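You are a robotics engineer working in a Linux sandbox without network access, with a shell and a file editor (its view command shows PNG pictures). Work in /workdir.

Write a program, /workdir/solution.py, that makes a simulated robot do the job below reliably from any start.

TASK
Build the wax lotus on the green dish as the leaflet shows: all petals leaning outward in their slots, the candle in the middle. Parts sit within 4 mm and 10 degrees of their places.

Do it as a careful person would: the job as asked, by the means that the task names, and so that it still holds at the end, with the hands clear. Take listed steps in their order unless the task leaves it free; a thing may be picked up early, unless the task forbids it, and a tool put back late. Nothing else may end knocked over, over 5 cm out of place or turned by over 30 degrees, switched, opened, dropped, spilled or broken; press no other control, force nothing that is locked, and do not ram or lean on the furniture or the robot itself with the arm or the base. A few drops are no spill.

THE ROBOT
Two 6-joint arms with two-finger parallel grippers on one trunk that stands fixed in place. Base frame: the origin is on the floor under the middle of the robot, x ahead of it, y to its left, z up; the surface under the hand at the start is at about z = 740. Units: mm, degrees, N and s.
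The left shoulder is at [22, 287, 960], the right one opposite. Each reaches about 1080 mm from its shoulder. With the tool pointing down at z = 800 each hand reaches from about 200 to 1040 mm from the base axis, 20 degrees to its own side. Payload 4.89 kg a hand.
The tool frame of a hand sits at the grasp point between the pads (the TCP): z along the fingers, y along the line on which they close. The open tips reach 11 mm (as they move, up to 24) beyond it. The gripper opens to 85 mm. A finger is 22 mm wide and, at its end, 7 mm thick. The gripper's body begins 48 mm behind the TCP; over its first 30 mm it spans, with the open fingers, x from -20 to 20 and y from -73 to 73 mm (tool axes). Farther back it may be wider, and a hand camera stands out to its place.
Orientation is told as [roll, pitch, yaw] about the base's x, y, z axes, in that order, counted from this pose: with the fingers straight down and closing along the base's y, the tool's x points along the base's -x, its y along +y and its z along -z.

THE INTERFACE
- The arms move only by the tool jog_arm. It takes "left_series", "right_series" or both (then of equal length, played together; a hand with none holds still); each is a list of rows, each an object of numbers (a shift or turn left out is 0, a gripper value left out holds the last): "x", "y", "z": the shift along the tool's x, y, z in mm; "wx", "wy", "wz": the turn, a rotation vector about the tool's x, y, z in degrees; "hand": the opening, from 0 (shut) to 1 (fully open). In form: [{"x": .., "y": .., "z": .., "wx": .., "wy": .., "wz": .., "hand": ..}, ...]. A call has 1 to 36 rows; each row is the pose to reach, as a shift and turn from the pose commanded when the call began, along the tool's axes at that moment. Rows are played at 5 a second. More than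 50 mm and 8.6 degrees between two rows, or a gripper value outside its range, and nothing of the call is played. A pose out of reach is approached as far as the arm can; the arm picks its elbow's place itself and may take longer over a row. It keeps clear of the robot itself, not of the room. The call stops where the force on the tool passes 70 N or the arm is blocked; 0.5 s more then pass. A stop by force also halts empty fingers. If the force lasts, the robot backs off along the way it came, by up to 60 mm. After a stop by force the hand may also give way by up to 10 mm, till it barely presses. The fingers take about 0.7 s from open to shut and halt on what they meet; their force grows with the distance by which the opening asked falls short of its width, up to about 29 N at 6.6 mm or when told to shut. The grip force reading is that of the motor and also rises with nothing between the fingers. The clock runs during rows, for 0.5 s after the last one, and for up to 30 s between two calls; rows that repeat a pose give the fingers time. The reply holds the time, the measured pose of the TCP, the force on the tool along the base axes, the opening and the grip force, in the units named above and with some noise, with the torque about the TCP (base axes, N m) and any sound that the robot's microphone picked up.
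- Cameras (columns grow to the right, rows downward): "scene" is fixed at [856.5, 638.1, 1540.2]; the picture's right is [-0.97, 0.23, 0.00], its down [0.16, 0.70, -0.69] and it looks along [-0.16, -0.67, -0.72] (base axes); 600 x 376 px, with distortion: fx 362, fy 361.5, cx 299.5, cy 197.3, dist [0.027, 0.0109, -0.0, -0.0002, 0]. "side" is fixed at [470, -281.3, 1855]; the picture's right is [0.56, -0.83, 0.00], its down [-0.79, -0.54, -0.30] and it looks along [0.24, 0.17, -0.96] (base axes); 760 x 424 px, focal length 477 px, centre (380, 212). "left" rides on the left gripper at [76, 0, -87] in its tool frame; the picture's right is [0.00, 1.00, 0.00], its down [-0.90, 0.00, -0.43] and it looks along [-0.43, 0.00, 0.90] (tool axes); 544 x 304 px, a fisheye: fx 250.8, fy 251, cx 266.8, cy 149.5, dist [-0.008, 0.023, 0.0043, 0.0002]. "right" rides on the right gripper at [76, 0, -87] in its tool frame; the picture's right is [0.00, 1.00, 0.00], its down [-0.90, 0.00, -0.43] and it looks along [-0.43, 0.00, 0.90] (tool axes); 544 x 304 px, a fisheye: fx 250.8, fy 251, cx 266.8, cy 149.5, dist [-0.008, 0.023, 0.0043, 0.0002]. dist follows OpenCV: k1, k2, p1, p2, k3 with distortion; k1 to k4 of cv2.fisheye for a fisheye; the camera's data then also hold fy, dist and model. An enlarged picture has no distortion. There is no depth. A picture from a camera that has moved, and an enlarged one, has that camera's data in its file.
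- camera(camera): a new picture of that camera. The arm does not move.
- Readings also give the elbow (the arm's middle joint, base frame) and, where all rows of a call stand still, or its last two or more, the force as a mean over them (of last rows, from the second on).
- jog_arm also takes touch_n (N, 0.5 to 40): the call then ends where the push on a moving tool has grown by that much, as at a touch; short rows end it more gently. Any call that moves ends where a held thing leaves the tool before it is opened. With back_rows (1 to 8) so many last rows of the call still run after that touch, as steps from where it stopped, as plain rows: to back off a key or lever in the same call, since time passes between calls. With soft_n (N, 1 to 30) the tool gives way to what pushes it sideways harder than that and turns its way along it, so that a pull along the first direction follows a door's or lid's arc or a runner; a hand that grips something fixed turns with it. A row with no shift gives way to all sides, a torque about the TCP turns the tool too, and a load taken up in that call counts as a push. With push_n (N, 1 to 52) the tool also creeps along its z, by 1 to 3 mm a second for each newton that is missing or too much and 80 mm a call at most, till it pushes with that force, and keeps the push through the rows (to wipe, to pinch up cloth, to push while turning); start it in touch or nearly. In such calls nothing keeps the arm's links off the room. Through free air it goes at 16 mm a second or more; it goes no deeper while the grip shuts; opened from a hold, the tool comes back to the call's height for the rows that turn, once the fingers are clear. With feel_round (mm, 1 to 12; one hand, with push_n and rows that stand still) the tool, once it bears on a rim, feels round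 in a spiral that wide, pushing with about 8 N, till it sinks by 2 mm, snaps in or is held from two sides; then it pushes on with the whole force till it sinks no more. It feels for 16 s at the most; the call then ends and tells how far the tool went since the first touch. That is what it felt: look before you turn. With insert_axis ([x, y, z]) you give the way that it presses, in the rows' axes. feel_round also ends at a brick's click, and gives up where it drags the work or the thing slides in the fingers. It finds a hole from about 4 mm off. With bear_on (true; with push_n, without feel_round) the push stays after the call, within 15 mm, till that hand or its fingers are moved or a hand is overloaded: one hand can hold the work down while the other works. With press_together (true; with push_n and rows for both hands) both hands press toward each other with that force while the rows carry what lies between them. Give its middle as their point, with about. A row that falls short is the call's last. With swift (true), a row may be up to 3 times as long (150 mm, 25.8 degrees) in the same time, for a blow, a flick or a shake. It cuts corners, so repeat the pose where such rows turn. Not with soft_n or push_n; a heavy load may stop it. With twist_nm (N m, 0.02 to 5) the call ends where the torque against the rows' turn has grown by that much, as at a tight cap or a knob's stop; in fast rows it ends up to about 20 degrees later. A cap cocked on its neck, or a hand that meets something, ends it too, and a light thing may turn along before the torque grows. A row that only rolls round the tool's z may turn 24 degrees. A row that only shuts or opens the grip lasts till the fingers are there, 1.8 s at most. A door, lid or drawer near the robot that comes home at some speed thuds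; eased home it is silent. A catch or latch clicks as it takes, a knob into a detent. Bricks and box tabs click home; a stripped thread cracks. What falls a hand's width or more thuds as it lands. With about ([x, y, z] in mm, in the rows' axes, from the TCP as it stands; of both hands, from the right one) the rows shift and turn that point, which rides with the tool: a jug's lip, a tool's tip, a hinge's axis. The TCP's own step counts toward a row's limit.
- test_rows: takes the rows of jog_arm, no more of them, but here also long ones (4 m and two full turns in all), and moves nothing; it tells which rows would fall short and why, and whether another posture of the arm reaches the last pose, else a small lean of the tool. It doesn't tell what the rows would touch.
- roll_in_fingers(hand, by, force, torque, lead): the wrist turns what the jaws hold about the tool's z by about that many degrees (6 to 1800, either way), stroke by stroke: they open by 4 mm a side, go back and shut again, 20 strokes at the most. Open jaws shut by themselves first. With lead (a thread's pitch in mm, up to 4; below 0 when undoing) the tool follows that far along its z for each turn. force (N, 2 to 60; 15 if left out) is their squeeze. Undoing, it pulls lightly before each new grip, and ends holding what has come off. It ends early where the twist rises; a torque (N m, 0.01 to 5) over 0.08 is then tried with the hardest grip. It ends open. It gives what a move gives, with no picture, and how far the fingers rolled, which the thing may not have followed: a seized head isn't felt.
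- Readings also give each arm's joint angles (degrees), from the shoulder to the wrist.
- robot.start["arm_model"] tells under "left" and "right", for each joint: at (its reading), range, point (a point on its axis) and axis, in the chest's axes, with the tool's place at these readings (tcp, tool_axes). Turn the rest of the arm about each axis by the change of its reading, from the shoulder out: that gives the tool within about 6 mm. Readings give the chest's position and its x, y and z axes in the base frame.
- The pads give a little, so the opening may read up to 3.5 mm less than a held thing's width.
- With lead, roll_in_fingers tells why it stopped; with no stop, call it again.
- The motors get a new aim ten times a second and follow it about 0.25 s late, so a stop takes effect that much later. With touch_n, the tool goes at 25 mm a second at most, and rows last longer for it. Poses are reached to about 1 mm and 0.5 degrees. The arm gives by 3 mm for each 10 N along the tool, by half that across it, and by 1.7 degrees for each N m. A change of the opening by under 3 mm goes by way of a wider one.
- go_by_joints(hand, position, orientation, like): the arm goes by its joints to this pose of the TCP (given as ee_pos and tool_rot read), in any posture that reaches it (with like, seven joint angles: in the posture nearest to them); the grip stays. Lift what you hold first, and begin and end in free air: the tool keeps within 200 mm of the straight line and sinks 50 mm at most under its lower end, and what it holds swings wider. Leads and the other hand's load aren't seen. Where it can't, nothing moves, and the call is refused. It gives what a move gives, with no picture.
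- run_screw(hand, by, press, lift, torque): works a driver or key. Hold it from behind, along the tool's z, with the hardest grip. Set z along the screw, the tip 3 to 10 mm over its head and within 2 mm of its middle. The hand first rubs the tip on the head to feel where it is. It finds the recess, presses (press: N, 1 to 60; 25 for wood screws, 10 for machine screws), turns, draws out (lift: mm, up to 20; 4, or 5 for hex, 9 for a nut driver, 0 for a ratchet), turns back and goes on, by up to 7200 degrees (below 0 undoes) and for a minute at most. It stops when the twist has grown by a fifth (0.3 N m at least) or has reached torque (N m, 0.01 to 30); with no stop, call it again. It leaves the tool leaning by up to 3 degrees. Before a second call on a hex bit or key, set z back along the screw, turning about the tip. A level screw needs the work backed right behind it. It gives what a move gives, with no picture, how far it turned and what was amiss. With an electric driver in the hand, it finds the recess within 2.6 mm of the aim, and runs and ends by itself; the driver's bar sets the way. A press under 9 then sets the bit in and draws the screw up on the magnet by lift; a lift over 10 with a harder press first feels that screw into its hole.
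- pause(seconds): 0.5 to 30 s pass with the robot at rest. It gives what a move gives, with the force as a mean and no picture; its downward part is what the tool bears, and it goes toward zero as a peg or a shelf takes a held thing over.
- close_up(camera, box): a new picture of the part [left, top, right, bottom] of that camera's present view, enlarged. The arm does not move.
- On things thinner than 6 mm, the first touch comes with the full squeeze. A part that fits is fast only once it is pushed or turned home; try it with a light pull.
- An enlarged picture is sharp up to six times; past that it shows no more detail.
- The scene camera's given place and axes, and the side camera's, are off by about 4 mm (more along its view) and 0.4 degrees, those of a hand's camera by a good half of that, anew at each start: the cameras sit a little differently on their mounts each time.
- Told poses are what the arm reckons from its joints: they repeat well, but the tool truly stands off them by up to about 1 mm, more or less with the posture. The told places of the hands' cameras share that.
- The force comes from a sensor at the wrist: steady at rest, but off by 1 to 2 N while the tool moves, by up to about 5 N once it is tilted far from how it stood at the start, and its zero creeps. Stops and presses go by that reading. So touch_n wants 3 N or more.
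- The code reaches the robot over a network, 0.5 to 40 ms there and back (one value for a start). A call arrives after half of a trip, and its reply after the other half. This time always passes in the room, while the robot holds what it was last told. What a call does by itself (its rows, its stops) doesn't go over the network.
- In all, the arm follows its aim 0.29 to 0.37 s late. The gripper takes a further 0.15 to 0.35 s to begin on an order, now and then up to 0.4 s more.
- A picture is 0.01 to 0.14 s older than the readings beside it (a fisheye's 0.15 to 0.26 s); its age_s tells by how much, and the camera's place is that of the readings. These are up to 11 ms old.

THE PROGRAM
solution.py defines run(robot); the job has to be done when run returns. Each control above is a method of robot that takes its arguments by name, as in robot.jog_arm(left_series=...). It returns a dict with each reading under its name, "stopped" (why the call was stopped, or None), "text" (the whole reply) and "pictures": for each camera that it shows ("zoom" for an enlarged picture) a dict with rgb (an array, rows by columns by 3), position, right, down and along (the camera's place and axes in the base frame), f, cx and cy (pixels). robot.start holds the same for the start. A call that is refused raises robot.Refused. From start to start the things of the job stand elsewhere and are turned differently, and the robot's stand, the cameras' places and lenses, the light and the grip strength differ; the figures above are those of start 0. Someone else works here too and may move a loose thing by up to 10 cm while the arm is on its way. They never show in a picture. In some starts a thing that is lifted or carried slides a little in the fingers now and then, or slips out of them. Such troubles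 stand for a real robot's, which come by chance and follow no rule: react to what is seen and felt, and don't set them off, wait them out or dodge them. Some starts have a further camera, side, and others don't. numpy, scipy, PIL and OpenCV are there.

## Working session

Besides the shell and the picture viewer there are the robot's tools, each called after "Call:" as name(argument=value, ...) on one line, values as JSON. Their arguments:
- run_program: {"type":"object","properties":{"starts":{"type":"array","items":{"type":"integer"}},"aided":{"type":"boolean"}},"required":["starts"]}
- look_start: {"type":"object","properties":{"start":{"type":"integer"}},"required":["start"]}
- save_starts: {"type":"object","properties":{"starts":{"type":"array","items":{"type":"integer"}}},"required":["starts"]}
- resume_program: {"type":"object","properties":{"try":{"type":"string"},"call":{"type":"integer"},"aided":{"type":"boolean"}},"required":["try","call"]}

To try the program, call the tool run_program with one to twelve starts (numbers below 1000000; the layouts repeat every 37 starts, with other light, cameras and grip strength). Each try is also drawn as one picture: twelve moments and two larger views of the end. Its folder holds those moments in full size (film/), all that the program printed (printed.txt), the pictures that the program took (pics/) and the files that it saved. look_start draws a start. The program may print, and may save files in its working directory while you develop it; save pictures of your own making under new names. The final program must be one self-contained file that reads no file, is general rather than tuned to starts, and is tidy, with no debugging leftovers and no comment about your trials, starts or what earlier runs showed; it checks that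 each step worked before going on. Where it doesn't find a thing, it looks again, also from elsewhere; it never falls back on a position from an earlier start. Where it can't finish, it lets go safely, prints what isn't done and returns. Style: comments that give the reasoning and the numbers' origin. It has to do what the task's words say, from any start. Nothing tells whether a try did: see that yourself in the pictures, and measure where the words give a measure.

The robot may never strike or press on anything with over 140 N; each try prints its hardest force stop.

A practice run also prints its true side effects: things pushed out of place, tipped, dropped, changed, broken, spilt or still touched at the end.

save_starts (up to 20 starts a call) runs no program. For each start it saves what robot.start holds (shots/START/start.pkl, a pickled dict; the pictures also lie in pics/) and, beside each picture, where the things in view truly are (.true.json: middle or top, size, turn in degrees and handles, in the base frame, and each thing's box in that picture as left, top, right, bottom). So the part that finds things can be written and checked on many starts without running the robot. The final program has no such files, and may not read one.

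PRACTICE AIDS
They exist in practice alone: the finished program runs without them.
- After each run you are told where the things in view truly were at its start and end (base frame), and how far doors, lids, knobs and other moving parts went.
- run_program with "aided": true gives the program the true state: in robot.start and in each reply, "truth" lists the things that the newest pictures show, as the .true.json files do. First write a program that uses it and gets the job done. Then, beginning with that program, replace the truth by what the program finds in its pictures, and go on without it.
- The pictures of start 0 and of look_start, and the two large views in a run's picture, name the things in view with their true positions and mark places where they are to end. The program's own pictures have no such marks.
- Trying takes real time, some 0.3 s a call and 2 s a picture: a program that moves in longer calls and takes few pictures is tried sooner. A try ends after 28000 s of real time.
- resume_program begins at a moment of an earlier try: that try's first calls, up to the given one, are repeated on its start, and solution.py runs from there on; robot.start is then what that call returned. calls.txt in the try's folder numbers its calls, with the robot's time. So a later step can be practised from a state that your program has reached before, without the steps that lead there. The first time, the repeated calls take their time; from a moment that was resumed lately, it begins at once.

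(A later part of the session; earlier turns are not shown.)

```bash
cd /workdir; cat src/job.py
```

```text
# ---------------------------------------------------------------- a hand with its camera and its load
class Trouble(Exception):
    """A step did not work out."""


# How far a part may lie off its expected place between the pads, by the sort of grasp: in mm along and degrees
# about the tool's axes. Flat pads square it up, so mainly the turn about the closing line is free.
IN_HAND = {'edges': (2.5, 0.4, 2, 2, 6, 3), 'tip': (1.5, 0.3, 1.2, 1.5, 3, 0.5), 'top': (1, 0.3, 0.4, 0.5, 1, 0.1),
           'collar': (2, 0.4, 2, 3, 8, 6), 'flat': (2, 0.4, 2, 3, 8, 3), 'side': (3, 1, 3, 8, 8, 8)}
# The turns from which a part that has slid in the fingers is sought.
SLIDES = [(0, 0, 0), (0, 20, 0), (0, -20, 0), (15, 0, 0), (-15, 0, 0), (0, 0, 15), (0, 0, -15),
          (0, 45, 0), (0, -45, 0), (0, 75, 0), (0, -75, 0)]


class Hand(Arm):
    def __init__(self, robot, side):
        super().__init__(robot, side)
        self.home = Pose(DOWN, [330, -self.sign * 370, 1050])
        self.lens = robot.start['pictures'][side]
        self.mount, self.table, self.other = Pose(), None, None
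        self.part = self.grasp = None                   # what it holds, and how

    def carried(self, pose=None):
        """The held part, with the tool where it is or at a pose."""
        return self.part.at((pose or self.pose) @ self.grasp.settled.inv())

    def hold(self, part, grasp, pose):
        """Note that the part is held by this sort of grasp, and that it now is at this pose."""
        self.part = part
        self.grasp = Grasp(part.kind, grasp.name, pose.inv() @ self.pose, round(max(self.width, 2)), grasp.play)

    def balls(self, pose):
        """Balls around the arm with its fingers and its load, or None where it cannot stand so."""
        balls = arm_balls(self, pose, self.width)
        ends = [(*pose([0, side * (self.width / 2 + 5), 0]), 26) for side in (1, -1)]
        return None if balls is None else np.r_[balls, ends + ([(*self.carried(pose).middle, 48)] if self.part else [])]

    def raised(self, pose):
        """The pose, lifted if need be till the fingers and the load pass over all that stands on the table."""
        low = min(finger_tips(pose, round(self.width)), self.carried(pose).lowest if self.part else NEVER)
        return pose.shifted(UP * max(0, CRUISE - low))

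    def go(self, *goals, **options):
        """A move that is expected to meet nothing."""
        why = self.move(*goals, **options)
        if why or (self.part and self.width < 1):
            raise Trouble(why or 'the part has left the fingers')

    def feel(self, *goals, force=4, step=4):
        """Move slowly until something is touched. Returns how far short of the last goal that was."""
        self.move(*goals, step=step, rest=1, touch_n=force)
        return (goals[-1].p - self.pose.p) @ unit(goals[-1].p - goals[0].p)

    def box_around(self, point, radius):
        """The box that holds a ball in the fisheye's picture, where a ray lands at f times its angle."""
        local = (self.pose @ CAMERA).inv()(point)
        centre = [self.lens['cx'], self.lens['cy']] + self.lens['f'] * math.radians(angle(local, UP)) * unit(local[:2] + 1e-9)
        size = np.array(self.lens['rgb'].shape[1::-1]) - 1
        half = min(self.lens['f'] * radius / np.linalg.norm(local), size[1] / 2)
        centre = np.clip(centre, half, size - half)
        return [int(v) for v in (*(centre - half), *(centre + half))]


def table_colour(picture):
    """The commonest colour in a picture of the table."""
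    pixels = picture['rgb'][::3, ::3].reshape(-1, 3) + 1.
    colour = np.median(pixels, 0)
    for _ in range(3):
        off = np.log(pixels / colour)
        colour = np.median(pixels[(np.ptp(off, axis=1) < 0.12) & (abs(off[:, 1]) < 0.3)], 0)
    return colour


# ---------------------------------------------------------------- the job
class Job:
    def __init__(self, robot):
        self.robot = robot
        self.hands = right, left = Hand(robot, 'right'), Hand(robot, 'left')
        right.other, left.other = left, right
        self.things, self.dish, self.leaflet = [], None, None
        self.borders = (0., 2000., -2000., 2000.)       # open, until they have been seen
        self.doubts = []                                # places where something unexplained was seen
        self.failed = []                                # tool poses of grasps that did not work

    def loose(self, kind=None):
        return [thing for thing in self.things if thing.kind in COUNTS and kind in (None, thing.kind) and thing.slot is None]

    def built(self):
        return [thing for thing in self.things if thing.slot is not None]

    def free_slots(self, kind):
        taken = [thing.slot for thing in self.built() if thing.kind == kind]
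        return [(index, mouth) for index, mouth in enumerate(mouths_of(kind, self.dish.pose)) if index not in taken]

    # ------------------------------------------------------------ getting about
    def clearance(self, hand, poses, room):
        """The least gap that the arm leaves to the room and to the other arm on these poses."""
        other, gap = hand.other.balls(hand.other.pose), NEVER
        for pose in poses:
            balls = hand.balls(hand.eased(pose))
            if balls is None:
                return -NEVER
            gap = min(gap, room.body_gap(balls), NEVER if other is None else ball_gap(balls, other))
        return gap

    def room_for(self, hand):
        return Room([thing for thing in self.things if thing not in (hand.part, hand.other.part)], self.borders)

    def route(self, hand, goal):
        """Poses that lead to a goal: up, across and down; if that is barred, by way of upright poses nearer home."""
        room, start, end = self.room_for(hand), hand.raised(hand.aim), hand.raised(goal)

        def nearer(pose, share, rise):
            p = pose.p + (hand.home.p - pose.p) * share + UP * rise
            return hand.pose_of(p, -UP, hand.roll(pose))

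        ways = [[], *([nearer(a, share, rise) for a in ends] for share, rise in ((0, 0), (0.2, 0), (0, 100), (0.4, 60), (0.7, 0))
                      for ends in ([end], [start], [start, end]))]
        needed = min(15, self.clearance(hand, [end], room) - 1, max(self.clearance(hand, [start], room) - 1, -10))
        best = (-10., None)
        for way in ways:
            stops = [start, *way, end]
            gap = self.clearance(hand, [pose for a, b in zip(stops, stops[1:]) for pose in hand.line(a, b, 30.)], room)
            if gap > best[0]:
                best = (gap, stops)
                if gap >= needed:
                    break
        if best[1] is None:
            raise Trouble('no free way for the arm')
        return best[1] + [goal]

    def travel(self, hand, goal, **options):
        hand.go(*self.route(hand, goal), **options)

    def park(self, hand):
        if hand.aim.gap(hand.home)[0] > 10:
            # The roll is kept within a quarter turn, which keeps the camera off the wall and the trunk.
            self.travel(hand, hand.pose_of(hand.home.p, -UP, float(np.clip(hand.roll(hand.aim), -90, 90))))

    # ------------------------------------------------------------ looking
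    def zoom(self, hand, box):
        picture = self.robot.close_up(camera=hand.side, box=box)['pictures']['zoom']
        if hand.table is None:
            hand.table = table_colour(picture)
        screens = [(each.pose, hand_boxes(round(each.width))) for each in self.hands]
        screens += [leaflet_screen(self.leaflet)] if self.leaflet else []
        return View(picture, hand.table, hand.pose, hand.mount, screens)

    def look(self, hand, point, radius):
        return self.zoom(hand, hand.box_around(point, radius))

    def stand_for(self, hand, point, yaw, slant, distance, above=8.):
        """Go to a viewpoint, or to a like one that the arm can take. Tells whether there was one."""
        room = self.room_for(hand)
        for more, turned in sorted(itertools.product(range(0, 45, 5), (0, -30, 30, -60, 60)), key=lambda o: o[0] + abs(o[1]) / 3):
            pose = viewpoint(point, yaw + turned, slant + more, distance, above)
            if hand.joints(pose) and self.clearance(hand, [pose], room) > 15:
                self.travel(hand, pose, opening=85, rest=3)
                return True
        return False

    def find_dish(self, hand):
        """Roughly where the dish is, from high over the middle of the table, or else from beside that."""
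        for x, y in ((680, -50), (680, -250), (680, 150), (480, -50), (850, -50)):
            if self.stand_for(hand, np.array([x, y, TABLE]), 0, 5, 450, 13):
                near = green_spot(self.zoom(hand, [120, 0, 420, 180]))
                if near is not None:
                    return near
        raise Trouble('the dish was not found')

    def calibrate(self, hand):
        """Four views of the dish's rims tell its pose and how the camera really sits on the hand."""
        near = self.find_dish(hand)
        for shift in (0, 20, -20):
            views = []
            for yaw, slant, distance in ((0, 5, 230), (0, 40, 240), (75, 30, 220), (-75, 30, 220)):
                if self.stand_for(hand, near + 30 * UP, yaw + shift + 25 * hand.sign, slant, distance):
                    views.append(self.look(hand, near + 30 * UP, 85))
            pose = search_dish(views[0], near)
            pose, mount, agreeing = max((fit_dish(views, pose, reaches, calibrate=True)
                                         for reaches in ((3, 2, 1.2, 0.8), (4.5, 3, 2, 1.5, 1.2, 0.8))), key=lambda r: r[2])
            note('calibrated', hand.side, pose.p, turn_of(pose.R)[2], mount.p, turn_of(mount.R), agreeing)  # DEBUG
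            if agreeing > 330:                          # of 516 samples, some 460 agree with a right fit
                break
        else:
            raise Trouble('the dish does not look as expected')
        if self.dish is None:
            self.dish = Thing('green', Pose(pose.R, [*pose.p[:2], TABLE]), dish_shape())
            self.things.append(self.dish)
        hand.mount, hand.offset = mount, hand.offset + self.dish.pose.p - pose.p
        hand.read(hand.reply)
        hand.aim = hand.pose

    def sweep(self, hand, shift=0):
        """Six views that cover this hand's half of the table."""
        self.park(hand.other)
        views = []
        for x, y, slant in ((-200, 130, 0), (30, 130, 5), (270, 130, 22), (270, 360, 22), (30, 360, 5), (-200, 360, 0)):
            point = self.dish.pose.p + [x - shift / 2, -hand.sign * (y + shift), 0]
            if self.stand_for(hand, point, 20 * hand.sign * (y < 200), slant, 400 / math.cos(math.radians(slant)), 5):
                views.append(self.zoom(hand, [122, 0, 412, 280]))
        self.park(hand)
        return views

    def take_stock(self, views):
        """Build the picture of the table anew from views of all of it."""
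        grid = plan_grid(self.dish.pose.p, 480, 680, 4, TABLE)
        if self.leaflet is None:
            self.borders, self.leaflet = find_borders(views, grid), find_leaflet(views, grid)
            for view in views:
                view.screens += [leaflet_screen(self.leaflet)] if self.leaflet else []
        self.things = [self.dish, *self.built(), *find_racks(views, grid + 8 * UP)] + [self.leaflet] * bool(self.leaflet)
        self.doubts = discover([view.behind(self.built()) for view in views], self.things, self.borders)
        print('found', {kind: len(self.loose(kind)) for kind in COUNTS})

    def nearest_hand(self, point):
        return self.hands[int(point[1] > self.dish.pose.p[1] + 50)]

    def search(self, place):
        """Look at a patch of the table from three sides; drop what is gone from it and add what is new."""
        hand, place = self.nearest_hand(place), np.array([*place[:2], TABLE + 15])
        self.park(hand.other)
        views = [self.look(hand, place, 170).behind(self.built()) for yaw, slant in ((0, 0), (50, 25), (-50, 25))
                 if self.stand_for(hand, place, yaw, slant, 340, 10)]
        for part in self.loose():
            if len(best_views(part, views)) > 1:
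                fitted = fit(part, best_views(part, views), (4, 2.5, 1.5, 1))
                part.pose = fitted.on_table()
                if fitted.quality < GOOD:
                    self.things.remove(part)
        discover(views, self.things, self.borders)
        note('searched', place, {kind: len(self.loose(kind)) for kind in COUNTS})  # DEBUG

    def two_views(self, hand, part, hover, opening):
        """A view of a part from the side of the hover pose and one from that pose."""
        room, pivot = self.room_for(hand), Pose(p=part.middle)
        sides = [pivot @ Pose(turn(hover.R @ way * amount)) @ pivot.inv() @ hover.backed(15)
                 for amount in (32, 22) for way in ((1, 0, 0), (-1, 0, 0), (0, 1, 0), (0, -1, 0))]
        # Wide apart is best; on the table, so is looking down steeply. In the air the part's face should show.
        line = lambda pose: unit(part.middle - pose(CAMERA.p))
        worth = lambda pose: angle(line(pose), line(hover)) / 30 - hand.aim.gap(pose)[0] / 2000 + \
            (2 * abs(line(pose) @ part.pose.R @ RESTING[part.kind]) if hand.other.part else -2 * line(pose)[2])
        side = max((pose for pose in sides if self.clearance(hand, [pose], room) > 10), key=worth, default=None)
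        if side is None:
            raise Trouble('no second viewpoint')
        self.travel(hand, side, opening=max(opening, 60), rest=3)
        first = self.look(hand, part.middle, 65)
        hand.go(hover, rest=3)
        others = [thing for thing in self.things if thing is not part and thing.kind != 'paper']
        return [view.behind(others) for view in (first, self.look(hand, part.middle, 65))]

    def find_again(self, part, views):
        """Refresh a lying part's pose from new views. It may have been nudged, or taken for its mirror image."""
        best = fit(part, views, (6, 4, 2.5, 1.5, 1))
        if best.quality < 0.75:
            others = [thing for thing in self.things if thing is not part]
            for view in views:
                for _, middle, blob in blobs(part.kind, view, others, self.borders):
                    rival = np.linalg.norm((middle - part.middle)[:2]) < 50 and identify(part.kind, view, blob, views)
                    if rival and rival.quality > best.quality + 0.03 and not any(overlap(rival, other) for other in others):
                        best = rival
        snap('found', best, part)  # DEBUG
        if best.quality < GOOD:
            raise Trouble(f'the {part.kind} part is not where it was')
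        best = settled(right_way_up(best) if part.kind == 'candle' else best)
        note('settled', best.quality, best.pose.R[2] * 10, best.lowest - TABLE)  # DEBUG
        part.pose = best.on_table()

    def find_held(self, hand, views, spread=None):
        """Fit the part that a hand holds about its place between the pads; if it is not there, look where it slid."""
< truncated lines 273-305 >
...h, hand.force)  # DEBUG
            if max(1, grasp.width - 4) < hand.width < grasp.width + 4:
                hand.hold(part, grasp, hand.pose @ grasp.settled.inv())
                return
            hand.grip(grasp.opening)
        self.failed.append(pose)
        hand.move(hand.aim.backed(30), pose.backed(HOVER), step=20)
        raise Trouble(f'the grasp on the {part.kind} part failed')

    def let_go(self, hand, opening, back=70):
        hand.grip(opening)
        hand.part = None
        hand.go(hand.aim.backed(25), hand.aim.backed(back), step=12, rest=3)

    def pick(self, part, choose):
        """Look at a part closely and lift it, by the hand and grasp that choose(planner, hands) rates best."""
        _, hand, grasp = choose(Planner(self, part), self.hands)
        if hand is None:
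            raise Trouble(f'no grasp for the {part.kind} part')
        self.park(hand.other)
        self.find_again(part, self.two_views(hand, part, (part.pose @ grasp.pose).backed(HOVER), grasp.opening))
        cost, _, grasp = choose(Planner(self, part), [hand])
        if grasp is None:
            raise Trouble(f'no grasp for the {part.kind} part')
        hover = (part.pose @ grasp.pose).backed(HOVER)
        note('pick', part.kind, part.middle, hand.side, grasp.name, 'cost', cost, 'tilt', tilt_of(hover), 'theta', tilt_of(grasp.pose))  # DEBUG
        if hover.gap(hand.aim)[1] > 25:
            self.travel(hand, hover)
        self.close_on(hand, part, grasp)
        if hand.feel(hand.aim, hand.aim.shifted(25 * UP), force=8) > 3:
            self.failed.append(part.pose @ grasp.pose)
            self.let_go(hand, grasp.opening, HOVER)
            raise Trouble(f'the {part.kind} part does not come up')
        hand.go(hand.raised(hand.aim), step=25, rest=3)
        return hand

    def pass_over(self, giver):
        """Give the held part to the other hand, which measures it first. Returns that hand."""
        part, taker = giver.part, giver.other
        for _ in range(3):
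            cost, grasp, pose = Planner(self, part).best_meeting(giver, giver.grasp)
            note('meeting', cost, grasp and grasp.name, grasp and tilt_of(grasp.pose))  # DEBUG
            if grasp is None:
                break
            self.travel(giver, pose @ giver.grasp.settled)
            part.pose = giver.carried().pose
            views = self.two_views(taker, part, (part.pose @ grasp.pose).backed(HOVER), grasp.opening)
            self.find_held(giver, views + [self.look(giver, part.middle, 60)], (2.5, 2.5, 2.5) + IN_HAND[giver.grasp.name][3:])
            part.pose = giver.carried().pose
            if gap_between(giver.grasp, grasp) > 1 and Planner(self, part).meeting_cost(giver, giver.grasp, grasp, part.pose) < NEVER:
                self.close_on(taker, part, grasp)
                self.let_go(giver, giver.grasp.opening + 2, 90)
                middle = taker.carried().middle
                views = [self.look(hand, middle, 55) for hand in (taker, giver)]
                self.find_held(taker, views)
                self.park(giver)
                return taker
            self.park(taker)
        raise Trouble(f'no way to pass the {part.kind} part over')

    def aim_at(self, hand, index, spin, resting=False):
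        """From one picture, measure the held part and the dish. Returns the slot's mouth as this arm reckons it.

        When the part rests on the slot's rim, that gives its height, which a single picture tells least well."""
        kind = hand.part.kind
        view = self.look(hand, hand.carried().pose([0, 0, 15]), 70)
        dish = fit_dish([view.behind(self.built() + [hand.carried()])], self.dish.pose, (2.5, 1.5, 0.8), (1.2, 1.2, 0.7, 0.3))
        note('dish', dish[0].p - self.dish.pose.p, dish[2])  # DEBUG
        mouth = mouths_of(kind, dish[0])[index] @ spin
        self.find_held(hand, [view.behind(self.built() + [self.dish])], tuple(0.6 * v for v in IN_HAND[hand.grasp.name]))
        part = hand.carried()
        if resting:
            ray = unit(part.pose.p - view.pose.p)
            hand.hold(hand.part, hand.grasp, part.pose.shifted(ray * np.clip((mouth.p - part.pose.p)[2] / ray[2], -4, 4)))
        note('aim', (mouth.inv() @ hand.carried().pose).p, turn_of((mouth.inv() @ hand.carried().pose).R))  # DEBUG
        return mouth

    def set_in(self, hand, index, mouth):
        """Set the held part into a slot, let go, and check it."""
        part, kind = hand.part, hand.part.kind
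        spin = mouths_of(kind, self.dish.pose)[index].inv() @ mouth
        at = lambda height, x=0., y=0.: mouth @ Pose(p=[x, y, height]) @ hand.grasp.settled
        depth = lambda: -mouth.inv()(hand.carried().pose.p)[2]
        self.travel(hand, at(60))
        hand.go(at(30), step=10, rest=3)
        mouth = self.aim_at(hand, index, spin)
        if hand.feel(at(30), at(4)) > 3:
            note('touched on the way down', depth())  # DEBUG
        # The play in a slot is 1.5 mm each way, so after the measured place those one step around it are tried.
        for x, y in ((0, 0), (0, 0), (0, 1.5), (0, -1.5), (2, 0), (-2, 0), (0, 3), (0, -3)):
            hand.feel(at(3, x, y), at(-SINK[kind] - 3, x, y), force=5, step=2)
            note('down', x, y, depth(), hand.force)  # DEBUG
            if 0.8 < depth() < SINK[kind] - 1:
                hand.feel(hand.aim, hand.aim.shifted(-UP * (SINK[kind] + 2 - depth())), force=10, step=1.5)
                note('again', depth(), hand.force)  # DEBUG
            if depth() > SINK[kind] - 3 or hand.width < 1:
                break
            mouth = self.aim_at(hand, index, spin, resting=depth() < 3.5)
            hand.go(hand.aim.shifted(UP * max(2, depth() + 3)), step=3, rest=1)
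        else:
            raise Trouble(f'the {kind} part does not go into its slot')
        self.let_go(hand, hand.grasp.release)
        part.pose, part.slot = seated(kind, mouths_of(kind, self.dish.pose)[index]), index
        if not self.sits_well(part, [self.look(hand, part.middle, 65)]):
            self.inspect([part])

    def sits_well(self, part, views):
        """Whether the views show a part where it belongs."""
        place = part.at(part.pose)
        place.colour = 'pale' if part.kind == 'white' else part.kind
        views = [view.behind([thing for thing in self.built() if thing is not part] + [self.dish]) for view in views]
        found = fit(place, views, (3, 2, 1.2), (1.5, 1.5, 1.5, 5, 5, 5), place.pose.R, place.pose(6 * UP))
        snap('seated', found, place)  # DEBUG
        off, turned = found.pose.gap(place.pose)
        return found.quality > 0.45 and off < 3.5 and turned < 9

    def inspect(self, parts):
        """Look at the flower from three sides. A part that is not in its place counts as loose again."""
        hand, middle = min(self.hands, key=lambda hand: hand.aim.gap(self.dish.pose)[0]), self.dish.pose.p + 60 * UP
        self.park(hand.other)
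        views = [self.look(hand, middle, 130) for yaw, slant in ((0, 0), (70, 30), (-70, 30))
                 if self.stand_for(hand, middle, yaw + 25 * hand.sign, slant, 290, 10)]
        wrong = [part for part in parts if not self.sits_well(part, views)]
        for part in wrong:
            part.slot = None
        if wrong:
            raise Trouble(f'{len(wrong)} part(s) not in place')

    def put_down(self, hand):
        """Lay the held part on a free patch of the table."""
        part = hand.part
        pose = Planner(self, part).best_spot(hand, hand.grasp)
        if pose is None:
            raise Trouble('no free patch on the table')
        self.travel(hand, pose.shifted(45 * UP))
        short = hand.feel(hand.aim, pose.shifted(-5 * UP))
        note('put down', pose.p, short)  # DEBUG
        part.pose = hand.carried().pose
        self.let_go(hand, hand.grasp.opening + 4)

    def move_aside(self, part):
        print(f'laying a {part.kind} part down elsewhere')
        part.moves += 1
        self.put_down(self.pick(part, Planner.best_pick))

    def draw_out(self, part):
        """Press lightly on a part with the shut fingers and draw it away from what hems it in."""
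        print(f'drawing a {part.kind} part into the open')
        part.moves += 1
        hand, pose, _ = Planner(self, part).best_drag(self.hands)
        if hand is None:
            raise Trouble(f'the {part.kind} part is out of reach')
        self.park(hand.other)
        self.find_again(part, self.two_views(hand, part, pose.backed(HOVER), 60))
        if Planner(self, part).best_pick([hand])[0] > 5:
            _, pose, shift = Planner(self, part).best_drag([hand])
            if pose is None:
                raise Trouble(f'the {part.kind} part is out of reach')
            self.travel(hand, pose.backed(80), opening=0)
            hand.go(pose.backed(25), step=20)
            if hand.feel(hand.aim, pose.backed(-12), force=3, step=3) < 20:
                note('drag', part.middle, shift, hand.pose.p - pose.p)  # DEBUG
                hand.move(hand.aim.shifted(shift), step=3, push_n=3)
                note('dragged', hand.pose.p - pose.p, hand.force)  # DEBUG
            hand.go(hand.aim.backed(40), step=15)
            self.search(part.middle + shift / 2)

    def build_in(self, part):
        hand = self.pick(part, Planner.best_plan)
        self.find_held(hand, [self.look(hand, hand.carried().middle, 60)])
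        for _ in range(3):
            cost, index, mouth = Planner(self, part).best_slot(hand, hand.grasp)
            if cost < 6 and hand.grasp.name in ('edges', 'tip', 'top'):
                note('slot', index, cost)  # DEBUG
                self.set_in(hand, index, mouth)
                print(f'{part.kind} part {len(self.built())} is in place')
                return
            hand = self.pass_over(hand)
        raise Trouble(f'no slot within reach for the {part.kind} part')

    # ------------------------------------------------------------ the order of things
    def in_the_way(self, part):
        """Whether a part that is needed later would touch the red petals, or be hard to get once they stand."""
        ring = [Thing('red', seated('red', mouth)) for _, mouth in self.free_slots('red')]
        if not ring or part.kind == 'red' or np.linalg.norm((part.middle - self.dish.pose.p)[:2]) > 210:
            return False
        room = Room(ring, self.borders)
        return room.part_gap(part.cloud) < 8 or room.covers(part) or \
            Planner(self, part, ring).best_pick(self.hands)[0] > Planner(self, part).best_pick(self.hands)[0] + 1

    def next_move(self, kind):
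        """What to do next towards this kind: a method, and the part to apply it to. Parts near the dish go first."""
        distance = lambda part: np.linalg.norm((part.middle - self.dish.pose.p)[:2])
        options = []
        for part in sorted(self.loose(), key=distance):
            aside = part.kind != kind
            if not aside or (part.moves < 3 and self.in_the_way(part)):
                planner = Planner(self, part)
                cost = (planner.best_pick if aside else planner.best_plan)(self.hands)[0] + 5 * planner.room.covers(part)
                options.append((cost - 3 * part.moves, self.move_aside if aside else self.build_in, part))
                if options[-1][0] < (5.5 if aside else 7.5):
                    return options[-1][1:]
                if aside:
                    break
        # Only hard cases are left. Lay the part down anew, or first take away what lies next to it, or draw it out.
        cost, method, part = options[-1] if aside else min(options, key=lambda option: option[0])
        room = Room([part], self.borders)
        for other in sorted(self.loose(), key=lambda other: (other is not part, room.part_gap(other.cloud))):
            planner = Planner(self, other)
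            if room.part_gap(other.cloud) < 20 and other.moves < 3 and not planner.room.covers(other) and \
                    planner.best_pick(self.hands)[0] < 5.5:
                return self.move_aside, other
        return (method if cost < 9 else self.draw_out), part

    def recover(self, places):
        """After a trouble: empty the hands, and look anew where things may have changed."""
        for hand in sorted(self.hands, key=lambda hand: hand.part is not None):
            if hand.part:
                hand.grip(0)
                places.append(hand.pose.p)
                if hand.width > 1:
                    hand.go(hand.raised(hand.aim), step=8)
                    self.put_down(hand)
                    places[-1] = hand.pose.p
                else:
                    self.things.remove(hand.part)
                    hand.part = None
            self.park(hand)
        for place in places:
            self.search(place)

    def look_for(self, kind, round):
        """Look for missing parts: where something unexplained was seen, and then over the whole table again."""
        while self.doubts and not self.loose(kind):
            seen, place = self.doubts.pop()
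            if seen == kind:
                self.doubts = [doubt for doubt in self.doubts if np.linalg.norm(doubt[1] - place) > 80]
                self.search(place)
        if not self.loose(kind):
            self.take_stock([view for hand in self.hands for view in self.sweep(hand, (40, -40, 0)[round % 3])])

    def build(self):
        views = []
        for hand in self.hands:
            self.park(hand.other)
            self.calibrate(hand)
            views += self.sweep(hand)
        self.take_stock(views)
        troubles, searches, places = 0, 0, None
        while troubles < 40 and searches < 6:
            part = None
            try:
                if places is not None:
                    self.recover(places)
                    places = None
                kind = next((kind for kind in COUNTS if self.free_slots(kind)), None)
                if kind is None:
                    self.inspect(self.built())
                    return
                move = self.loose(kind) and self.next_move(kind)
                if move:
                    method, part = move
                    place = part.middle
                    method(part)
                else:
                    searches += 1
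                    self.things = [thing for thing in self.things if thing not in self.loose(kind)]
                    self.look_for(kind, searches)
            except (Trouble, self.robot.Refused) as trouble:
                print('trouble:', str(trouble)[:120])
                troubles += 1
                places = [place] if part else []


def run(robot):
    job = Job(robot)
    try:
        job.build()
    except Trouble as trouble:
        print('trouble:', trouble)
    for hand in job.hands:
        job.park(hand)
    missing = {kind: len(job.free_slots(kind)) for kind in COUNTS if job.free_slots(kind)} if job.dish else COUNTS
    print(f'not done, parts missing from the dish: {missing}' if missing else 'the lotus is built')
```

```bash
cd /workdir; sed -n 270,310p src/job.py; cat src/head.py src/hand.py src/debug.py
```

```text
    def find_held(self, hand, views, spread=None):
        """Fit the part that a hand holds about its place between the pads; if it is not there, look where it slid."""
        part = hand.carried()
        part.colour = 'pale' if part.kind == 'white' else part.kind
        pads = hand.pose @ Pose(p=[0, 0, tip_reach(hand.width) - 7])
        spread = spread or IN_HAND[hand.grasp.name]
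        slack = (1.2,) * 3 * (views[0].table is not views[-1].table)
        if max(part.shown(view) for view in views) < 0.25:
            return
        best = near = fit(part, views, (5, 3, 2, 1.2, 0.8)[spread[0] < 2:], spread + slack, pads.R, pads.p)
        # White wax shows faintly against the table, so even a right fit rates lower.
        sure, least = (0.42, 0.25) if part.kind == 'white' else (0.7, 0.45)
        for slide in SLIDES if near.quality < sure else ():
            start = part.at(pads @ Pose(turn(slide)) @ pads.inv() @ part.pose)
            trial = fit(start, views, (8, 5, 3, 2, 1.2, 0.8), (5, 2, 5, 8, 12, 8) + slack, pads.R, pads.p)
            if trial.quality > max(best.quality, near.quality + 0.15):
                best = trial
                if best.quality > sure + 0.15:
                    break
        snap('held', best, part)  # DEBUG
        if best.quality < least:
            raise Trouble(f'the {part.kind} part is not seen in the hand')
        hand.hold(hand.part, hand.grasp, best.pose)

    # ------------------------------------------------------------ handling
    def close_on(self, hand, part, grasp):
        """From the hover pose onto a part. Where that fails, the hand is back at that pose, empty."""
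        pose = part.pose @ grasp.pose
        hand.go(pose.backed(min(HOVER, max(50, (pose.p - hand.aim.p) @ pose.R[:, 2]))), pose.backed(36), opening=grasp.opening, step=30)
        short = hand.feel(pose.backed(35), pose)
        if short < 3:
            if short > 0.7:
                hand.move(hand.aim.backed(0.4), rest=1)         # lets the finger tips slide freely over the table
            hand.grip(0)
            note('closed', grasp.name, short, hand.width, grasp.width, hand.force)  # DEBUG
            if max(1, grasp.width - 4) < hand.width < grasp.width + 4:
                hand.hold(part, grasp, hand.pose @ grasp.settled.inv())
                return
            hand.grip(grasp.opening)
        self.failed.append(pose)
import copy
import functools
import heapq
import itertools
import math

import cv2
import numpy as np
from scipy.sparse import csr_matrix
from scipy.spatial import ConvexHull, cKDTree
from scipy.spatial.transform import Rotation



@functools.lru_cache(maxsize=None)
def hand_boxes(opening, shut=None):
    """Boxes around the gripper in its tool frame, measured in pictures: their middles and half sizes.

    With shut, they hold all that the fingers sweep between the two widths. The first eight are the fingers."""
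    shut = opening if shut is None else shut
    h, g, t, u = opening / 2, shut / 2, tip_reach(shut), tip_reach(opening)
    fingers = [(11, g, h + 7, u - 38, t),                       # pad
               (8, g + 6, h + 13.5, u - 38, t - 4),             # the bar behind it
               (13.5, g + 1, h + 17, u - 50, t - 31),
               (13.5, g + 4, h + 30, u - 56, t - 40),           # knuckle
               (19.5, min(g + 1, max(12, g - 12)), h + 36 - h / 9, u - 62, t - 46),       # links
               (19.5, 0, 58 + h / 3, -95, t - 60)]
    boxes = [(-x, x, *sorted((side * y0, side * y1)), z0, z1) for x, y0, y1, z0, z1 in fingers for side in (1, -1)]
    boxes += [(-32, 32, -44, 44, -100, -62), (-42, 42, -42, 42, -190, -95),     # body and flange
              (40, 102, -24, 24, -128, -78), (-85, -35, -25, 25, -130, -80)]    # camera, and the box opposite
    boxes = np.array(boxes, float).reshape(-1, 3, 2)
    return boxes.mean(2), np.ptp(boxes, axis=2) / 2


def box_gap(points, middles, halves):
    """The least distance from points to boxes; below zero for a point inside one."""
    if not len(points):
        return 99.
    d = abs(points.T - middles[:, :, None]) - halves[:, :, None]
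    return float((np.linalg.norm(np.maximum(d, 0), axis=1) + np.minimum(d.max(1), 0)).min())


@functools.lru_cache(maxsize=None)
def hand_balls(opening):
    """Balls (x, y, z, radius) around all of the gripper but its fingers."""
    h, t = opening / 2, tip_reach(opening)
    links = [(0, side * y, z, r) for side in (1, -1)
             for y, z, r in ((h + 8, t - 62, 22), (h + 23 - h / 9, t - 60, 22), (38 + h / 3, -72, 27))]
    return np.array(links + [(0, 0, -95, 48), (0, 0, -135, 48), (0, 0, -185, 48), (80, 0, -102, 33), (-60, 0, -105, 36)])


def arm_balls(arm, pose, opening):
    """Balls around the arm and the gripper's body, or None where the arm cannot stand so."""
    joints = arm.joints(pose)
    if joints is None:
        return None
    elbow, end, wrist, centre = joints
    hand = hand_balls(round(opening))
    # The wrist's housings are 80 mm thick and stand out by 58 mm; the elbow's is 120 mm thick.
    links = [(*(elbow + (end - elbow) * t), 72 if t == 0 else 48) for t in (0, .2, .4, .6, .8)]
    links += [(*end, 60), (*(end + wrist) / 2, 48), (*wrist, 60), (*(wrist + centre) / 2, 48), (*centre, 60)]
    return np.r_[np.c_[pose(hand[:, :3]), hand[:, 3]], links]


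def ball_gap(a, b):
    return (np.linalg.norm(a[:, None, :3] - b[:, :3], axis=2) - a[:, 3:] - b[:, 3]).min()


import pickle, time, traceback, builtins, os
LOG, T0, JOB = [], time.time(), []
np.set_printoptions(precision=1, suppress=True, linewidth=200)
def _f(x): return f'{x:.2f}' if isinstance(x, (float, np.floating)) else str(x)
def note(*a):
    t = max(h.reply['t'] for h in JOB[0].hands) if JOB else 0
    with open('log.txt', 'a') as f: f.write(f'{t:6.0f} {time.time() - T0:5.0f} c{CALLS[0]} ' + ' '.join(map(_f, a)) + '\n')
def print(*a):
    note('##', *a)
    if not str(a[0]).endswith('in place') or 'trouble' in str(a[0]): builtins.print(*a)
def snap(tag, found, before):
    d = before.pose.inv() @ found.pose
    ids = [v.id for v in found.views]
    note(tag, found.kind, 'q', found.quality, 'views', ids, 'moved', d.p, turn_of(d.R), 'up', found.pose.R[2] * 10, 'low', found.lowest - TABLE)
    dump(('fit', tag, found.kind, found.colour, (found.pose.R, found.pose.p), (before.pose.R, before.pose.p), found.quality, ids, [v.pose.p for v in found.views]))
def dump(entry):
    with open('log.pkl', 'ab') as f: pickle.dump(entry, f)
_zoom, _init, _run, CALLS = Job.zoom, Job.__init__, run, [0]
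def zoom(self, hand, box):
    v = _zoom(self, hand, box); v.id = len(LOG); LOG.append(0)
    pic = {k: x for k, x in v.picture.items() if k != 'rgb'}
    dump(('view', v.id, hand.side, cv2.imencode('.png', v.picture['rgb'])[1], pic, hand.table, (hand.mount.R, hand.mount.p), hand.offset,
          [(h.pose.R, h.pose.p, h.width) for h in self.hands], [(t.kind, t.pose.R, t.pose.p, t.slot, len(t.shape.vertices)) for t in self.things], self.borders))
    return v
def init(self, robot):
    _init(self, robot); JOB[:] = [self]
Job.zoom, Job.__init__ = zoom, init
class Counted:
    def __init__(self, robot): self._r = robot
    def __getattr__(self, name):
        x = getattr(self._r, name)
        if name not in ('jog_arm', 'close_up', 'camera', 'pause'): return x
        def call(**k):
            CALLS[0] += 1; r = x(**k)
            if r.get('stopped') and 'touch_n' not in k: note('STOP', r['stopped'][:200])
            extra = [l for l in r['text'].split('\n') if any(w in l for w in ('sound', 'hear', 'thud', 'click', 'crack'))]
            if extra: note('SOUND', extra)
            return r
        return call
def run(robot):
    if 'LIMIT' in globals():
        _set = Job.build_in
        def limited(self, part):
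            if len(self.built()) >= LIMIT: raise SystemError('limit')
            _set(self, part)
        Job.build_in = limited
    try: _run(Counted(robot))
    except Exception: builtins.print(traceback.format_exc()[-900:]); note(traceback.format_exc())
    builtins.print('built', len(JOB[0].built()), 'real', round(time.time() - T0), 'cpu', round(time.process_time()))
```

```bash
cd /workdir; cat src/plan.py
```

```text
# ---------------------------------------------------------------- grasps, and the room that they need
FLIP = Pose(rot_z(180))                                 # the same grasp with the camera on the other side
SINK = {'red': 11.4, 'pink': 11.4, 'white': 11.4, 'candle': 18.}    # how deep a part goes into its slot
MAX_TILT = 58.                                          # beyond that the hand camera nears the table
CRUISE = TABLE + 115                                    # clears the standing candle and the flower, both 97 mm high
HOVER = 120.                                            # from this far back the camera sees past the fingers
NEVER = math.inf


class Grasp:
    """The tool's pose in a part's frame, the part's width there, and a cost that grows with the risk.

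    play is the gap between each open finger and the part; settled is the pose once the pads have squared it."""

    def __init__(self, kind, name, pose, width, play, cost=0., settled=None):
        self.kind, self.name, self.pose, self.width, self.play, self.cost = kind, name, pose, width, play, cost
        self.settled, self.opening = settled or pose, round(width + 2 * play)
        self.release = round(width + (4.4 if name == 'edges' else 8))      # there is little room in the flower

    def both_ways(self):
        return self, Grasp(self.kind, self.name, self.pose @ FLIP, self.width, self.play, self.cost, self.settled @ FLIP)

    def fits(self):
        """Whether the fingers meet the part only where they are meant to. A cupped blade fills no flat gap."""
        width = self.opening - 3 if self.name in ('tip', 'side') else self.width + 1
        cloud = SHAPES[self.kind].cloud
        return min(box_gap(self.settled.inv()(cloud), *hand_boxes(width)),
                   box_gap(self.pose.inv()(cloud), *hand_boxes(self.opening - 1))) > -0.1


def fan(kind, name, spot, closing, first, angles, width, plays, cost, depths, offsets=(0,), slants=(0,)):
    """Grasps on one spot. The tool comes along `first`, turned about the closing line by each angle;
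    the spot lies `depth` behind the finger tips and `offset` off the pads' middle."""
    closing = unit(closing)
    for a, depth, offset, slant in itertools.product(angles, depths, offsets, slants):
        z = turn(closing * a) @ unit(first)
        R = np.c_[cross(closing, z), closing, z]
        pose, settled = (Pose(axes, spot - axes @ [offset, 0, tip_reach(width) - depth]) for axes in (R @ rot_x(slant), R))
        hold = min(depth, 11 - abs(offset))             # the spot's distance from the pad's border
        risk = max(0, 7 - hold) ** 2 / 12 + abs(offset) / 40 + abs(slant) * width / 300
        for play in plays:
            yield Grasp(kind, name, pose, width, play, cost + risk + max(0, 3.5 - play) / 2, settled)


@functools.lru_cache(maxsize=None)
def grasps_of(kind):
    X, Y, around = np.eye(3)[0], np.eye(3)[1], range(-180, 180, 10)
    if kind == 'candle':
        return [grasp for bearing in range(0, 360, 15) for grasp in
                fan(kind, 'top', UP * (CANDLE_HEIGHT - 12), rot_z(bearing) @ X, -UP, range(0, 91, 15), 22., (7, 3), 0, (8,))]
    width, length = 2 * BLADES[kind][0], BLADES[kind][1]
    rim, collar = blade_surface(kind, 0.5, 1.)[0] * [0, 1, 1], 16.5 * UP
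    spine, normal = blade_surface(kind, 1 - 9 / length, 0.)
    # Across a cupped blade the pads stand some 5 mm apart.
    # A white petal's edges lie only 7 mm over the table, and it rolls out from under a finger that stands higher.
    depths, slants = ((6.2, 8), (0,)) if kind == 'white' else ((3.5, 5.5, 8), (0, -7, 7))
    found = [*fan(kind, 'edges', rim, X, -UP, around, width, (4.5, 2), 0, depths, (-6, 0, 6), slants),
             *fan(kind, 'collar', collar, X, -UP, around, 15., (3.5, 1.5), 0.3, (2.5, 4.5, 7), (-7.5, -4, 0, 4, 7.5), (0, -9, 9, -20, 20)),
             *fan(kind, 'flat', collar - 2 * UP, Y, UP, range(-120, 121, 15), 6.8, (4.5, 2), 1, (4, 7), (-6, 0, 6)),
             *fan(kind, 'tip', spine + normal, normal, cross(X, normal), range(-30, 31, 15), 5., (9,), 0.5, (9,))]
    for side in (1, -1):
        (edge, inner), normal = blade_surface(kind, 0.5, np.array([side, side * (1 - 20 / width)]))
        closing = cross(inner - edge, cross(X, normal[0]))
        found += fan(kind, 'side', (edge + inner) / 2, closing, inner - edge, range(-45, 46, 15), 3.5, (6,), 2, (5,))
    return found


@functools.lru_cache(maxsize=None)
def hand_wires(opening, shut):
    """Points along the edges of the fingers' boxes."""
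    steps = np.linspace(-1, 1, 9)
    cube = np.array([np.roll([a, b, t], k) for k in range(3) for a in (-1, 1) for b in (-1, 1) for t in steps])
    middles, halves = hand_boxes(opening, shut)
    return (middles[:10, None] + halves[:10, None] * cube).reshape(-1, 3)


def gap_between(a, b):
    """The least gap between the fingers of two hands that hold one part by these grasps."""
    return min(box_gap((v.settled.inv() @ u.settled)(hand_wires(u.opening, u.width)), *hand_boxes(v.opening, v.width))
               for u, v in ((a, b), (b, a)))


def tightness(gap, enough):
    """A cost for a narrow gap: none from `enough` on, 3 at a touch."""
    return 3 * max(0., 1 - gap / enough) ** 2


def tilt_of(pose):
    return math.degrees(math.acos(max(-1., min(1., -pose.R[2, 2]))))


def finger_tips(pose, opening, shut=None):
    """The height of the fingers' lowest point."""
    middles, halves = (boxes[:8] for boxes in hand_boxes(opening, shut))
    return (middles @ pose.R[2] - halves @ abs(pose.R[2])).min() + pose.p[2]


def dish_shape():
    posts = [block(*SLOT_OUT, -12, 0, pose=slot) for kind in RINGS for slot in slots_of(kind)]
    tiers = [lathe((DISH_RADIUS, 0), (DISH_RADIUS, 11.5), (60, 13)), lathe((47, 0), (47, 21)), lathe((32, 0), (32, 29)),
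             lathe((SOCKET_OUT, 0), (SOCKET_OUT, SOCKET_TOP))]
    return Shape(2.5, *tiers, *posts)


def mouths_of(kind, dish):
    """The slots for a kind of part, in the base frame."""
    return [dish @ mouth for mouth in (slots_of(kind) if kind in RINGS else [Pose(p=UP * SOCKET_TOP)])]


def seated(kind, mouth):
    """A part's pose in its slot. The slot's play lets a petal lean outward by 5 degrees."""
    return mouth @ (Pose(rot_x(-5), [0, -0.5, 0]) if kind in RINGS else Pose()).shifted(-SINK[kind] * UP)


class Room:
    """The table, the walls and the given things, for measuring the free space around a hand or an arm."""

    def __init__(self, things, borders):
        self.points = np.concatenate([thing.cloud for thing in things] + [np.zeros((1, 3))])
        self.tree, self.coarse = (cKDTree(points, balanced_tree=False) for points in (self.points, self.points[::7]))
        self.borders = borders

    def finger_gap(self, pose, opening, shut=None):
        gap = min(10., 8 * (finger_tips(pose, opening, shut) - TABLE))    # a touch on the table does no harm
        if gap > 0:
            middles, halves = (boxes[:8] for boxes in hand_boxes(opening, shut))
            span = (abs(middles) + halves).max(0) + 6
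            near = self.points[self.tree.query_ball_point(pose([0, 0, -6]), math.hypot(span[1], 32), return_sorted=False)]
            near = (near - pose.p) @ pose.R
            gap = min(gap, box_gap(near[(abs(near) < span).all(1)], middles, halves))
        return gap

    def hand_gap(self, pose, opening):
        """The gap around the gripper's body, by its boxes; they fit more closely than its balls."""
        middles, halves = (boxes[8:] for boxes in hand_boxes(opening))
        near = self.coarse.data[self.coarse.query_ball_point(pose([0, 0, -100]), 125, return_sorted=False)]
        lowest = (middles @ pose.R[2] - halves @ abs(pose.R[2])).min() + pose.p[2]
        return min(lowest - TABLE, box_gap((near - pose.p) @ pose.R, middles, halves) - 1)

    def body_gap(self, balls, first=0):
        """The gap from balls to the walls and, for those from `first` on, to the table and the things."""
        x, y, z, r = balls.T
        # The neighbour's table on the left holds only low things, so the arm may reach over it a little.
        walls = np.minimum.reduce([self.borders[1] - x, y - self.borders[2], self.borders[3] + 130 - y]) - r
        things = np.minimum(z[first:] - TABLE, self.coarse.query(balls[first:, :3], distance_upper_bound=95)[0] - 1)
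        return min(walls.min(), (things - r[first:]).min())

    def part_gap(self, points):
        return min(self.tree.query(points, distance_upper_bound=40)[0].min(), 40)

    def covers(self, part):
        """Whether something stands in the way of lifting a part straight up."""
        return self.part_gap((part.cloud[::3] + UP * np.arange(8, 70, 4)[:, None, None]).reshape(-1, 3)) < 1.3


# ---------------------------------------------------------------- choosing how to move a part
class Planner:
    """Rates the ways to pick one part up, to pass it to the other hand and to set it into a free slot."""

    def __init__(self, job, part, more=()):
        self.job, self.part, self.kind = job, part, part.kind
        others = [thing for thing in job.things if thing is not part] + list(more)
        self.room = Room(others, job.borders)
        self.parked = {hand: hand.other.balls(hand.other.home) for hand in job.hands}
        self.slots, self.slot_costs, self.crowdings = [], {}, {}
        for index, mouth in job.free_slots(self.kind):
            shape = part.at(seated(self.kind, mouth)).cloud
            loose = Room([thing for thing in job.loose() if thing is not part], job.borders).part_gap(shape)
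            spins = range(0, 360, 90) if self.kind == 'candle' else (0,)
            self.slots += [(2 * tightness(loose, 30), index, mouth @ Pose(rot_z(spin))) for spin in spins if loose > 2]

    def stance(self, hand, opening, *poses, other=None):
        """The cost of the arm's standing at the first pose and passing the others, with the other arm at home or as given."""
        gap = 99.
        for pose in (poses[0], *map(hand.eased, poses[1:])):
            balls = arm_balls(hand, pose, opening)
            if balls is None:
                return NEVER
            apart = ball_gap(balls, self.parked[hand]) - 15 if other is None else ball_gap(balls, other)
            around = self.room.body_gap(balls)
            if around < 15:
                around = min(self.room.body_gap(balls, len(hand_balls(opening))), self.room.hand_gap(pose, opening))
            gap = min(gap, around, apart)
        return tightness(gap, 15) if gap > 0 else NEVER

    def crowding(self, grasp):
        """What it costs that the fingers have little room at this grasp, or that a like one has failed."""
        if grasp not in self.crowdings:
            pose, cost = self.part.pose @ grasp.pose, NEVER
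            gap = self.room.finger_gap(pose, grasp.opening, grasp.width)
            if gap > 0.3 and min(self.room.finger_gap(pose.shifted(UP * h), grasp.width) for h in (15, 35)) > 0 and grasp.fits:
                cost = tightness(gap, 5) + 2 * sum(np.linalg.norm(pose.p - other.p) < 10 and pose.R[:, 2] @ other.R[:, 2] > 0.94
                                                   for other in self.job.failed)
            self.crowdings[grasp] = cost
        return self.crowdings[grasp]

    def picks(self, hands, names=None):
        """The ways to pick the part up, as (least cost of this and all later ones, cost, hand, grasp)."""
        grasps = grasps_of(self.kind)
        tilts = np.degrees(np.arccos(np.clip([-self.part.pose.R[2] @ grasp.pose.R[:, 2] for grasp in grasps], -1, 1)))
        queue = sorted((grasp.cost + (tilt / 35) ** 2, k, False) for k, (grasp, tilt) in enumerate(zip(grasps, tilts))
                       if tilt < MAX_TILT and (names is None or grasp.name in names))
        while queue and queue[0][0] < 10:
            bound, k, rated = heapq.heappop(queue)
            if not rated:
                heapq.heappush(queue, (bound + self.crowding(grasps[k]), k, True))
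                continue
            for hand, way in itertools.product(hands, grasps[k].both_ways):
                pose = self.part.pose @ way.pose
                stance = self.stance(hand, way.opening, pose, pose.backed(HOVER), pose.shifted(UP * (CRUISE - TABLE)))
                if stance < NEVER:
                    yield bound, bound + stance + abs(hand.roll(pose) - hand.roll(hand.aim)) / 500, hand, way

    def best_pick(self, hands):
        best = (NEVER, None, None)
        for bound, *option in self.picks(hands):
            if bound > best[0]:
                break
            best = min(best, tuple(option), key=lambda option: option[0])
        return best

    def best_slot(self, hand, grasp):
        """For a part held so: the least cost of setting it in, with the slot's index and its mouth."""
        if (hand, grasp) not in self.slot_costs:
            best, tilt = (NEVER, None, None), tilt_of(grasp.settled)
            # The camera sees a petal's tab only from its inner side, or from 24 degrees or more beside it.
            eye = grasp.settled(CAMERA.p)
            blind = eye[1] > 0 if grasp.name == 'edges' else 2 * (abs(eye[0]) < 0.43 * eye[2]) * (self.kind in RINGS)
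            for cost, index, mouth in self.slots if tilt < MAX_TILT else ():
                cost += (tilt / 35) ** 2 + 2 * blind
                pose = mouth.shifted(-SINK[self.kind] * UP) @ grasp.settled
                if cost < best[0]:
                    # The neighbours have play in their slots, so an opening finger may push them a little.
                    gap = min(self.room.finger_gap(pose, grasp.release, grasp.width) + 1.5,
                              *(self.room.finger_gap(pose.shifted(UP * h), grasp.width) for h in (8, 20)))
                    cost += tightness(gap, 4) if gap > -0.3 else NEVER
                if cost < best[0]:
                    cost += self.stance(hand, grasp.release, pose, pose.backed(70), pose.shifted(UP * 100))
                    best = min(best, (cost, index, mouth), key=lambda option: option[0])
            self.slot_costs[hand, grasp] = best
        return self.slot_costs[hand, grasp]

    def meeting_cost(self, giver, held, grasp, pose):
        """The cost of passing the part, which is at this pose, from the giver's grasp to the other hand's."""
        give, take = pose @ held.settled, pose @ grasp.pose
        giving, taking = arm_balls(giver, give, held.opening), arm_balls(giver.other, take, grasp.opening)
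        if giving is None or taking is None or ball_gap(giving, taking) < 0:
            return NEVER
        return self.stance(giver, held.opening, give, give.backed(90), other=taking) / 2 + \
            self.stance(giver.other, grasp.opening, take, take.backed(HOVER), other=giving) / 2

    def best_meeting(self, giver, held):
        """The best hand-over of a part held so: its cost, the other hand's grasp and the part's pose.

        The two tools form a V over the table in front of the dish, each leaning to its own side."""
        options = []
        for grasp in grasps_of(self.kind):
            between = angle(grasp.pose.R[:, 2], held.settled.R[:, 2])
            if grasp.name in ('edges', 'tip') and grasp.cost < 0.6 and tilt_of(grasp.pose) < 45 and 60 < between < 150 \
                    and grasp.fits and (gap := gap_between(held, grasp)) > 3:
                cost = grasp.cost + ((between - 100) / 35) ** 2 + tightness(gap - 2, 6)
                options += [(cost + self.best_slot(giver.other, way)[0], way) for way in grasp.both_ways]
        best, place = (NEVER, None, None), self.job.dish.pose.p + [-200, 0, 165]
        # The two hands' bodies stand the same way to each other however the part is turned.
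        body = lambda grasp: np.c_[grasp.settled(hand_balls(grasp.opening)[:, :3]), hand_balls(grasp.opening)[:, 3]]
        options = [(cost, grasp) for cost, grasp in options if ball_gap(body(held), body(grasp)) > 1]
        for cost, grasp in sorted(options, key=lambda option: option[0])[:5]:
            a, b = held.settled.R[:, 2], grasp.pose.R[:, 2]
            across, up = unit(a - b) * giver.sign, -unit(a + b)
            for leaning in LEANINGS:
                extra = np.linalg.norm(leaning) / 50
                if cost + extra >= best[0]:
                    break
                R = turn(leaning) @ np.array([cross(across, up), across, up])
                pose = Pose(R, place - R @ self.part.shape.middle)
                best = min(best, (cost + extra + self.meeting_cost(giver, held, grasp, pose), grasp, pose),
                           key=lambda option: option[0])
        return best

    def best_plan(self, hands):
        """The best pick from which the part gets into a slot: (cost, hand, grasp). A hand-over costs 2.5 more."""
        best = (NEVER, None, None)
        for bound, cost, hand, grasp in self.picks(hands, ('edges', 'tip', 'top')):
            if bound > best[0]:
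                break
            best = min(best, (cost + self.best_slot(hand, grasp)[0], hand, grasp), key=lambda option: option[0])
        for bound, cost, hand, grasp in itertools.islice(self.picks(hands), 40 * (self.kind in RINGS)):
            if bound + 3.5 > best[0]:
                break
            if cost + 3.5 < best[0]:
                best = min(best, (cost + 2.5 + self.best_meeting(hand, grasp)[0], hand, grasp), key=lambda option: option[0])
        return best

    def best_drag(self, hands):
        """For a part that the fingers cannot get around: a hand, the pose in which its shut fingers
        press on the part's middle, and the shift that draws it into the open."""
        cloud, best = self.part.cloud, (NEVER, None, None, None)
        for bearing in range(0, 360, 20):
            shift = rot_z(bearing) @ [40, 0, 0]
            gaps = [self.room.part_gap(cloud + shift * share) for share in (0.15, 0.3, 0.6, 1)]
            cost = sum(tightness(gap, 30) for gap in gaps) + 3 * (min(gaps) < 1.5) + 5 * (inside(self.job.borders, cloud + shift).min() < 50)
            for hand, yaw in itertools.product(hands if cost < best[0] else (), range(bearing, bearing + 360, 90)):
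                pose = hand.eased(Pose(rot_z(yaw) @ DOWN, self.part.middle + UP * tip_reach(0)))
                pose = pose.shifted(self.part.middle - pose([0, 0, tip_reach(0)]))
                local = pose.inv()(cloud)
                pose = pose.backed(tip_reach(0) - local[(abs(local[:, :2]) < [11, 7]).all(1), 2].min(initial=40))
                path = [pose.shifted(shift * share - 2 * UP) for share in (0, 0.25, 0.5, 0.75, 1)]
                extra = tightness(max(0, min(self.room.finger_gap(step.shifted(UP), 0) for step in path)), 6) + \
                    self.stance(hand, 0, pose, path[-1], pose.backed(HOVER)) + abs(hand.roll(pose) - hand.roll(hand.aim)) / 300
                best = min(best, (cost + extra, hand, pose, shift), key=lambda option: option[0])
        return best[1:]

    def best_spot(self, hand, held):
        """The tool pose that lays the part down on a free patch of the table, as nearly in its usual lie as may be."""
        job, rest = self.job, held.settled.R.T @ RESTING[self.kind]
        lean = cross(rest, -UP)                         # in the tool frame, where up is -z
        need = angle(rest, -UP)
        amount = min(need, 45) if need < 125 else 0
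        lay = turn(unit(lean + 1e-9) * amount)
        spots = plan_grid(job.dish.pose.p - [80, 0, 0], 240, 480, 30, TABLE).reshape(-1, 3)
        free = cKDTree(self.room.points[::5, :2]).query(spots[:, :2])[0]
        free = np.minimum.reduce([free, inside(job.borders, spots), np.linalg.norm(spots - job.dish.pose.p, axis=1) - 130])
        costs = np.linalg.norm(spots - hand.aim.p, axis=1) / 300 + np.maximum(0, 110 - free) / 15
        best = (NEVER, None)
        for k, yaw in itertools.product(np.argsort(costs)[:25], range(0, 360, 45)):
            part = self.part.at(Pose(rot_z(yaw) @ DOWN @ lay) @ held.settled.inv())
            pose = part.pose @ held.settled
            low = min(part.lowest, finger_tips(pose, held.opening, held.width))
            pose = pose.shifted(spots[k] - [*part.middle[:2], low])
            cost = costs[k] + abs(hand.roll(pose) - hand.roll(hand.aim)) / 200
            if cost < best[0]:
                cost += self.stance(hand, held.opening, pose, pose.backed(HOVER), pose.shifted(UP * (CRUISE - TABLE)))
                best = min(best, (cost, pose), key=lambda option: option[0])
        return best[1]


# Turns of the V that the two tools form at a hand-over, smallest first.
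LEANINGS = sorted(itertools.product((0, -15, 15, -30, 30), (0, -20, 20, -40), (0, -25, 25, -50, 50)), key=np.linalg.norm)
```

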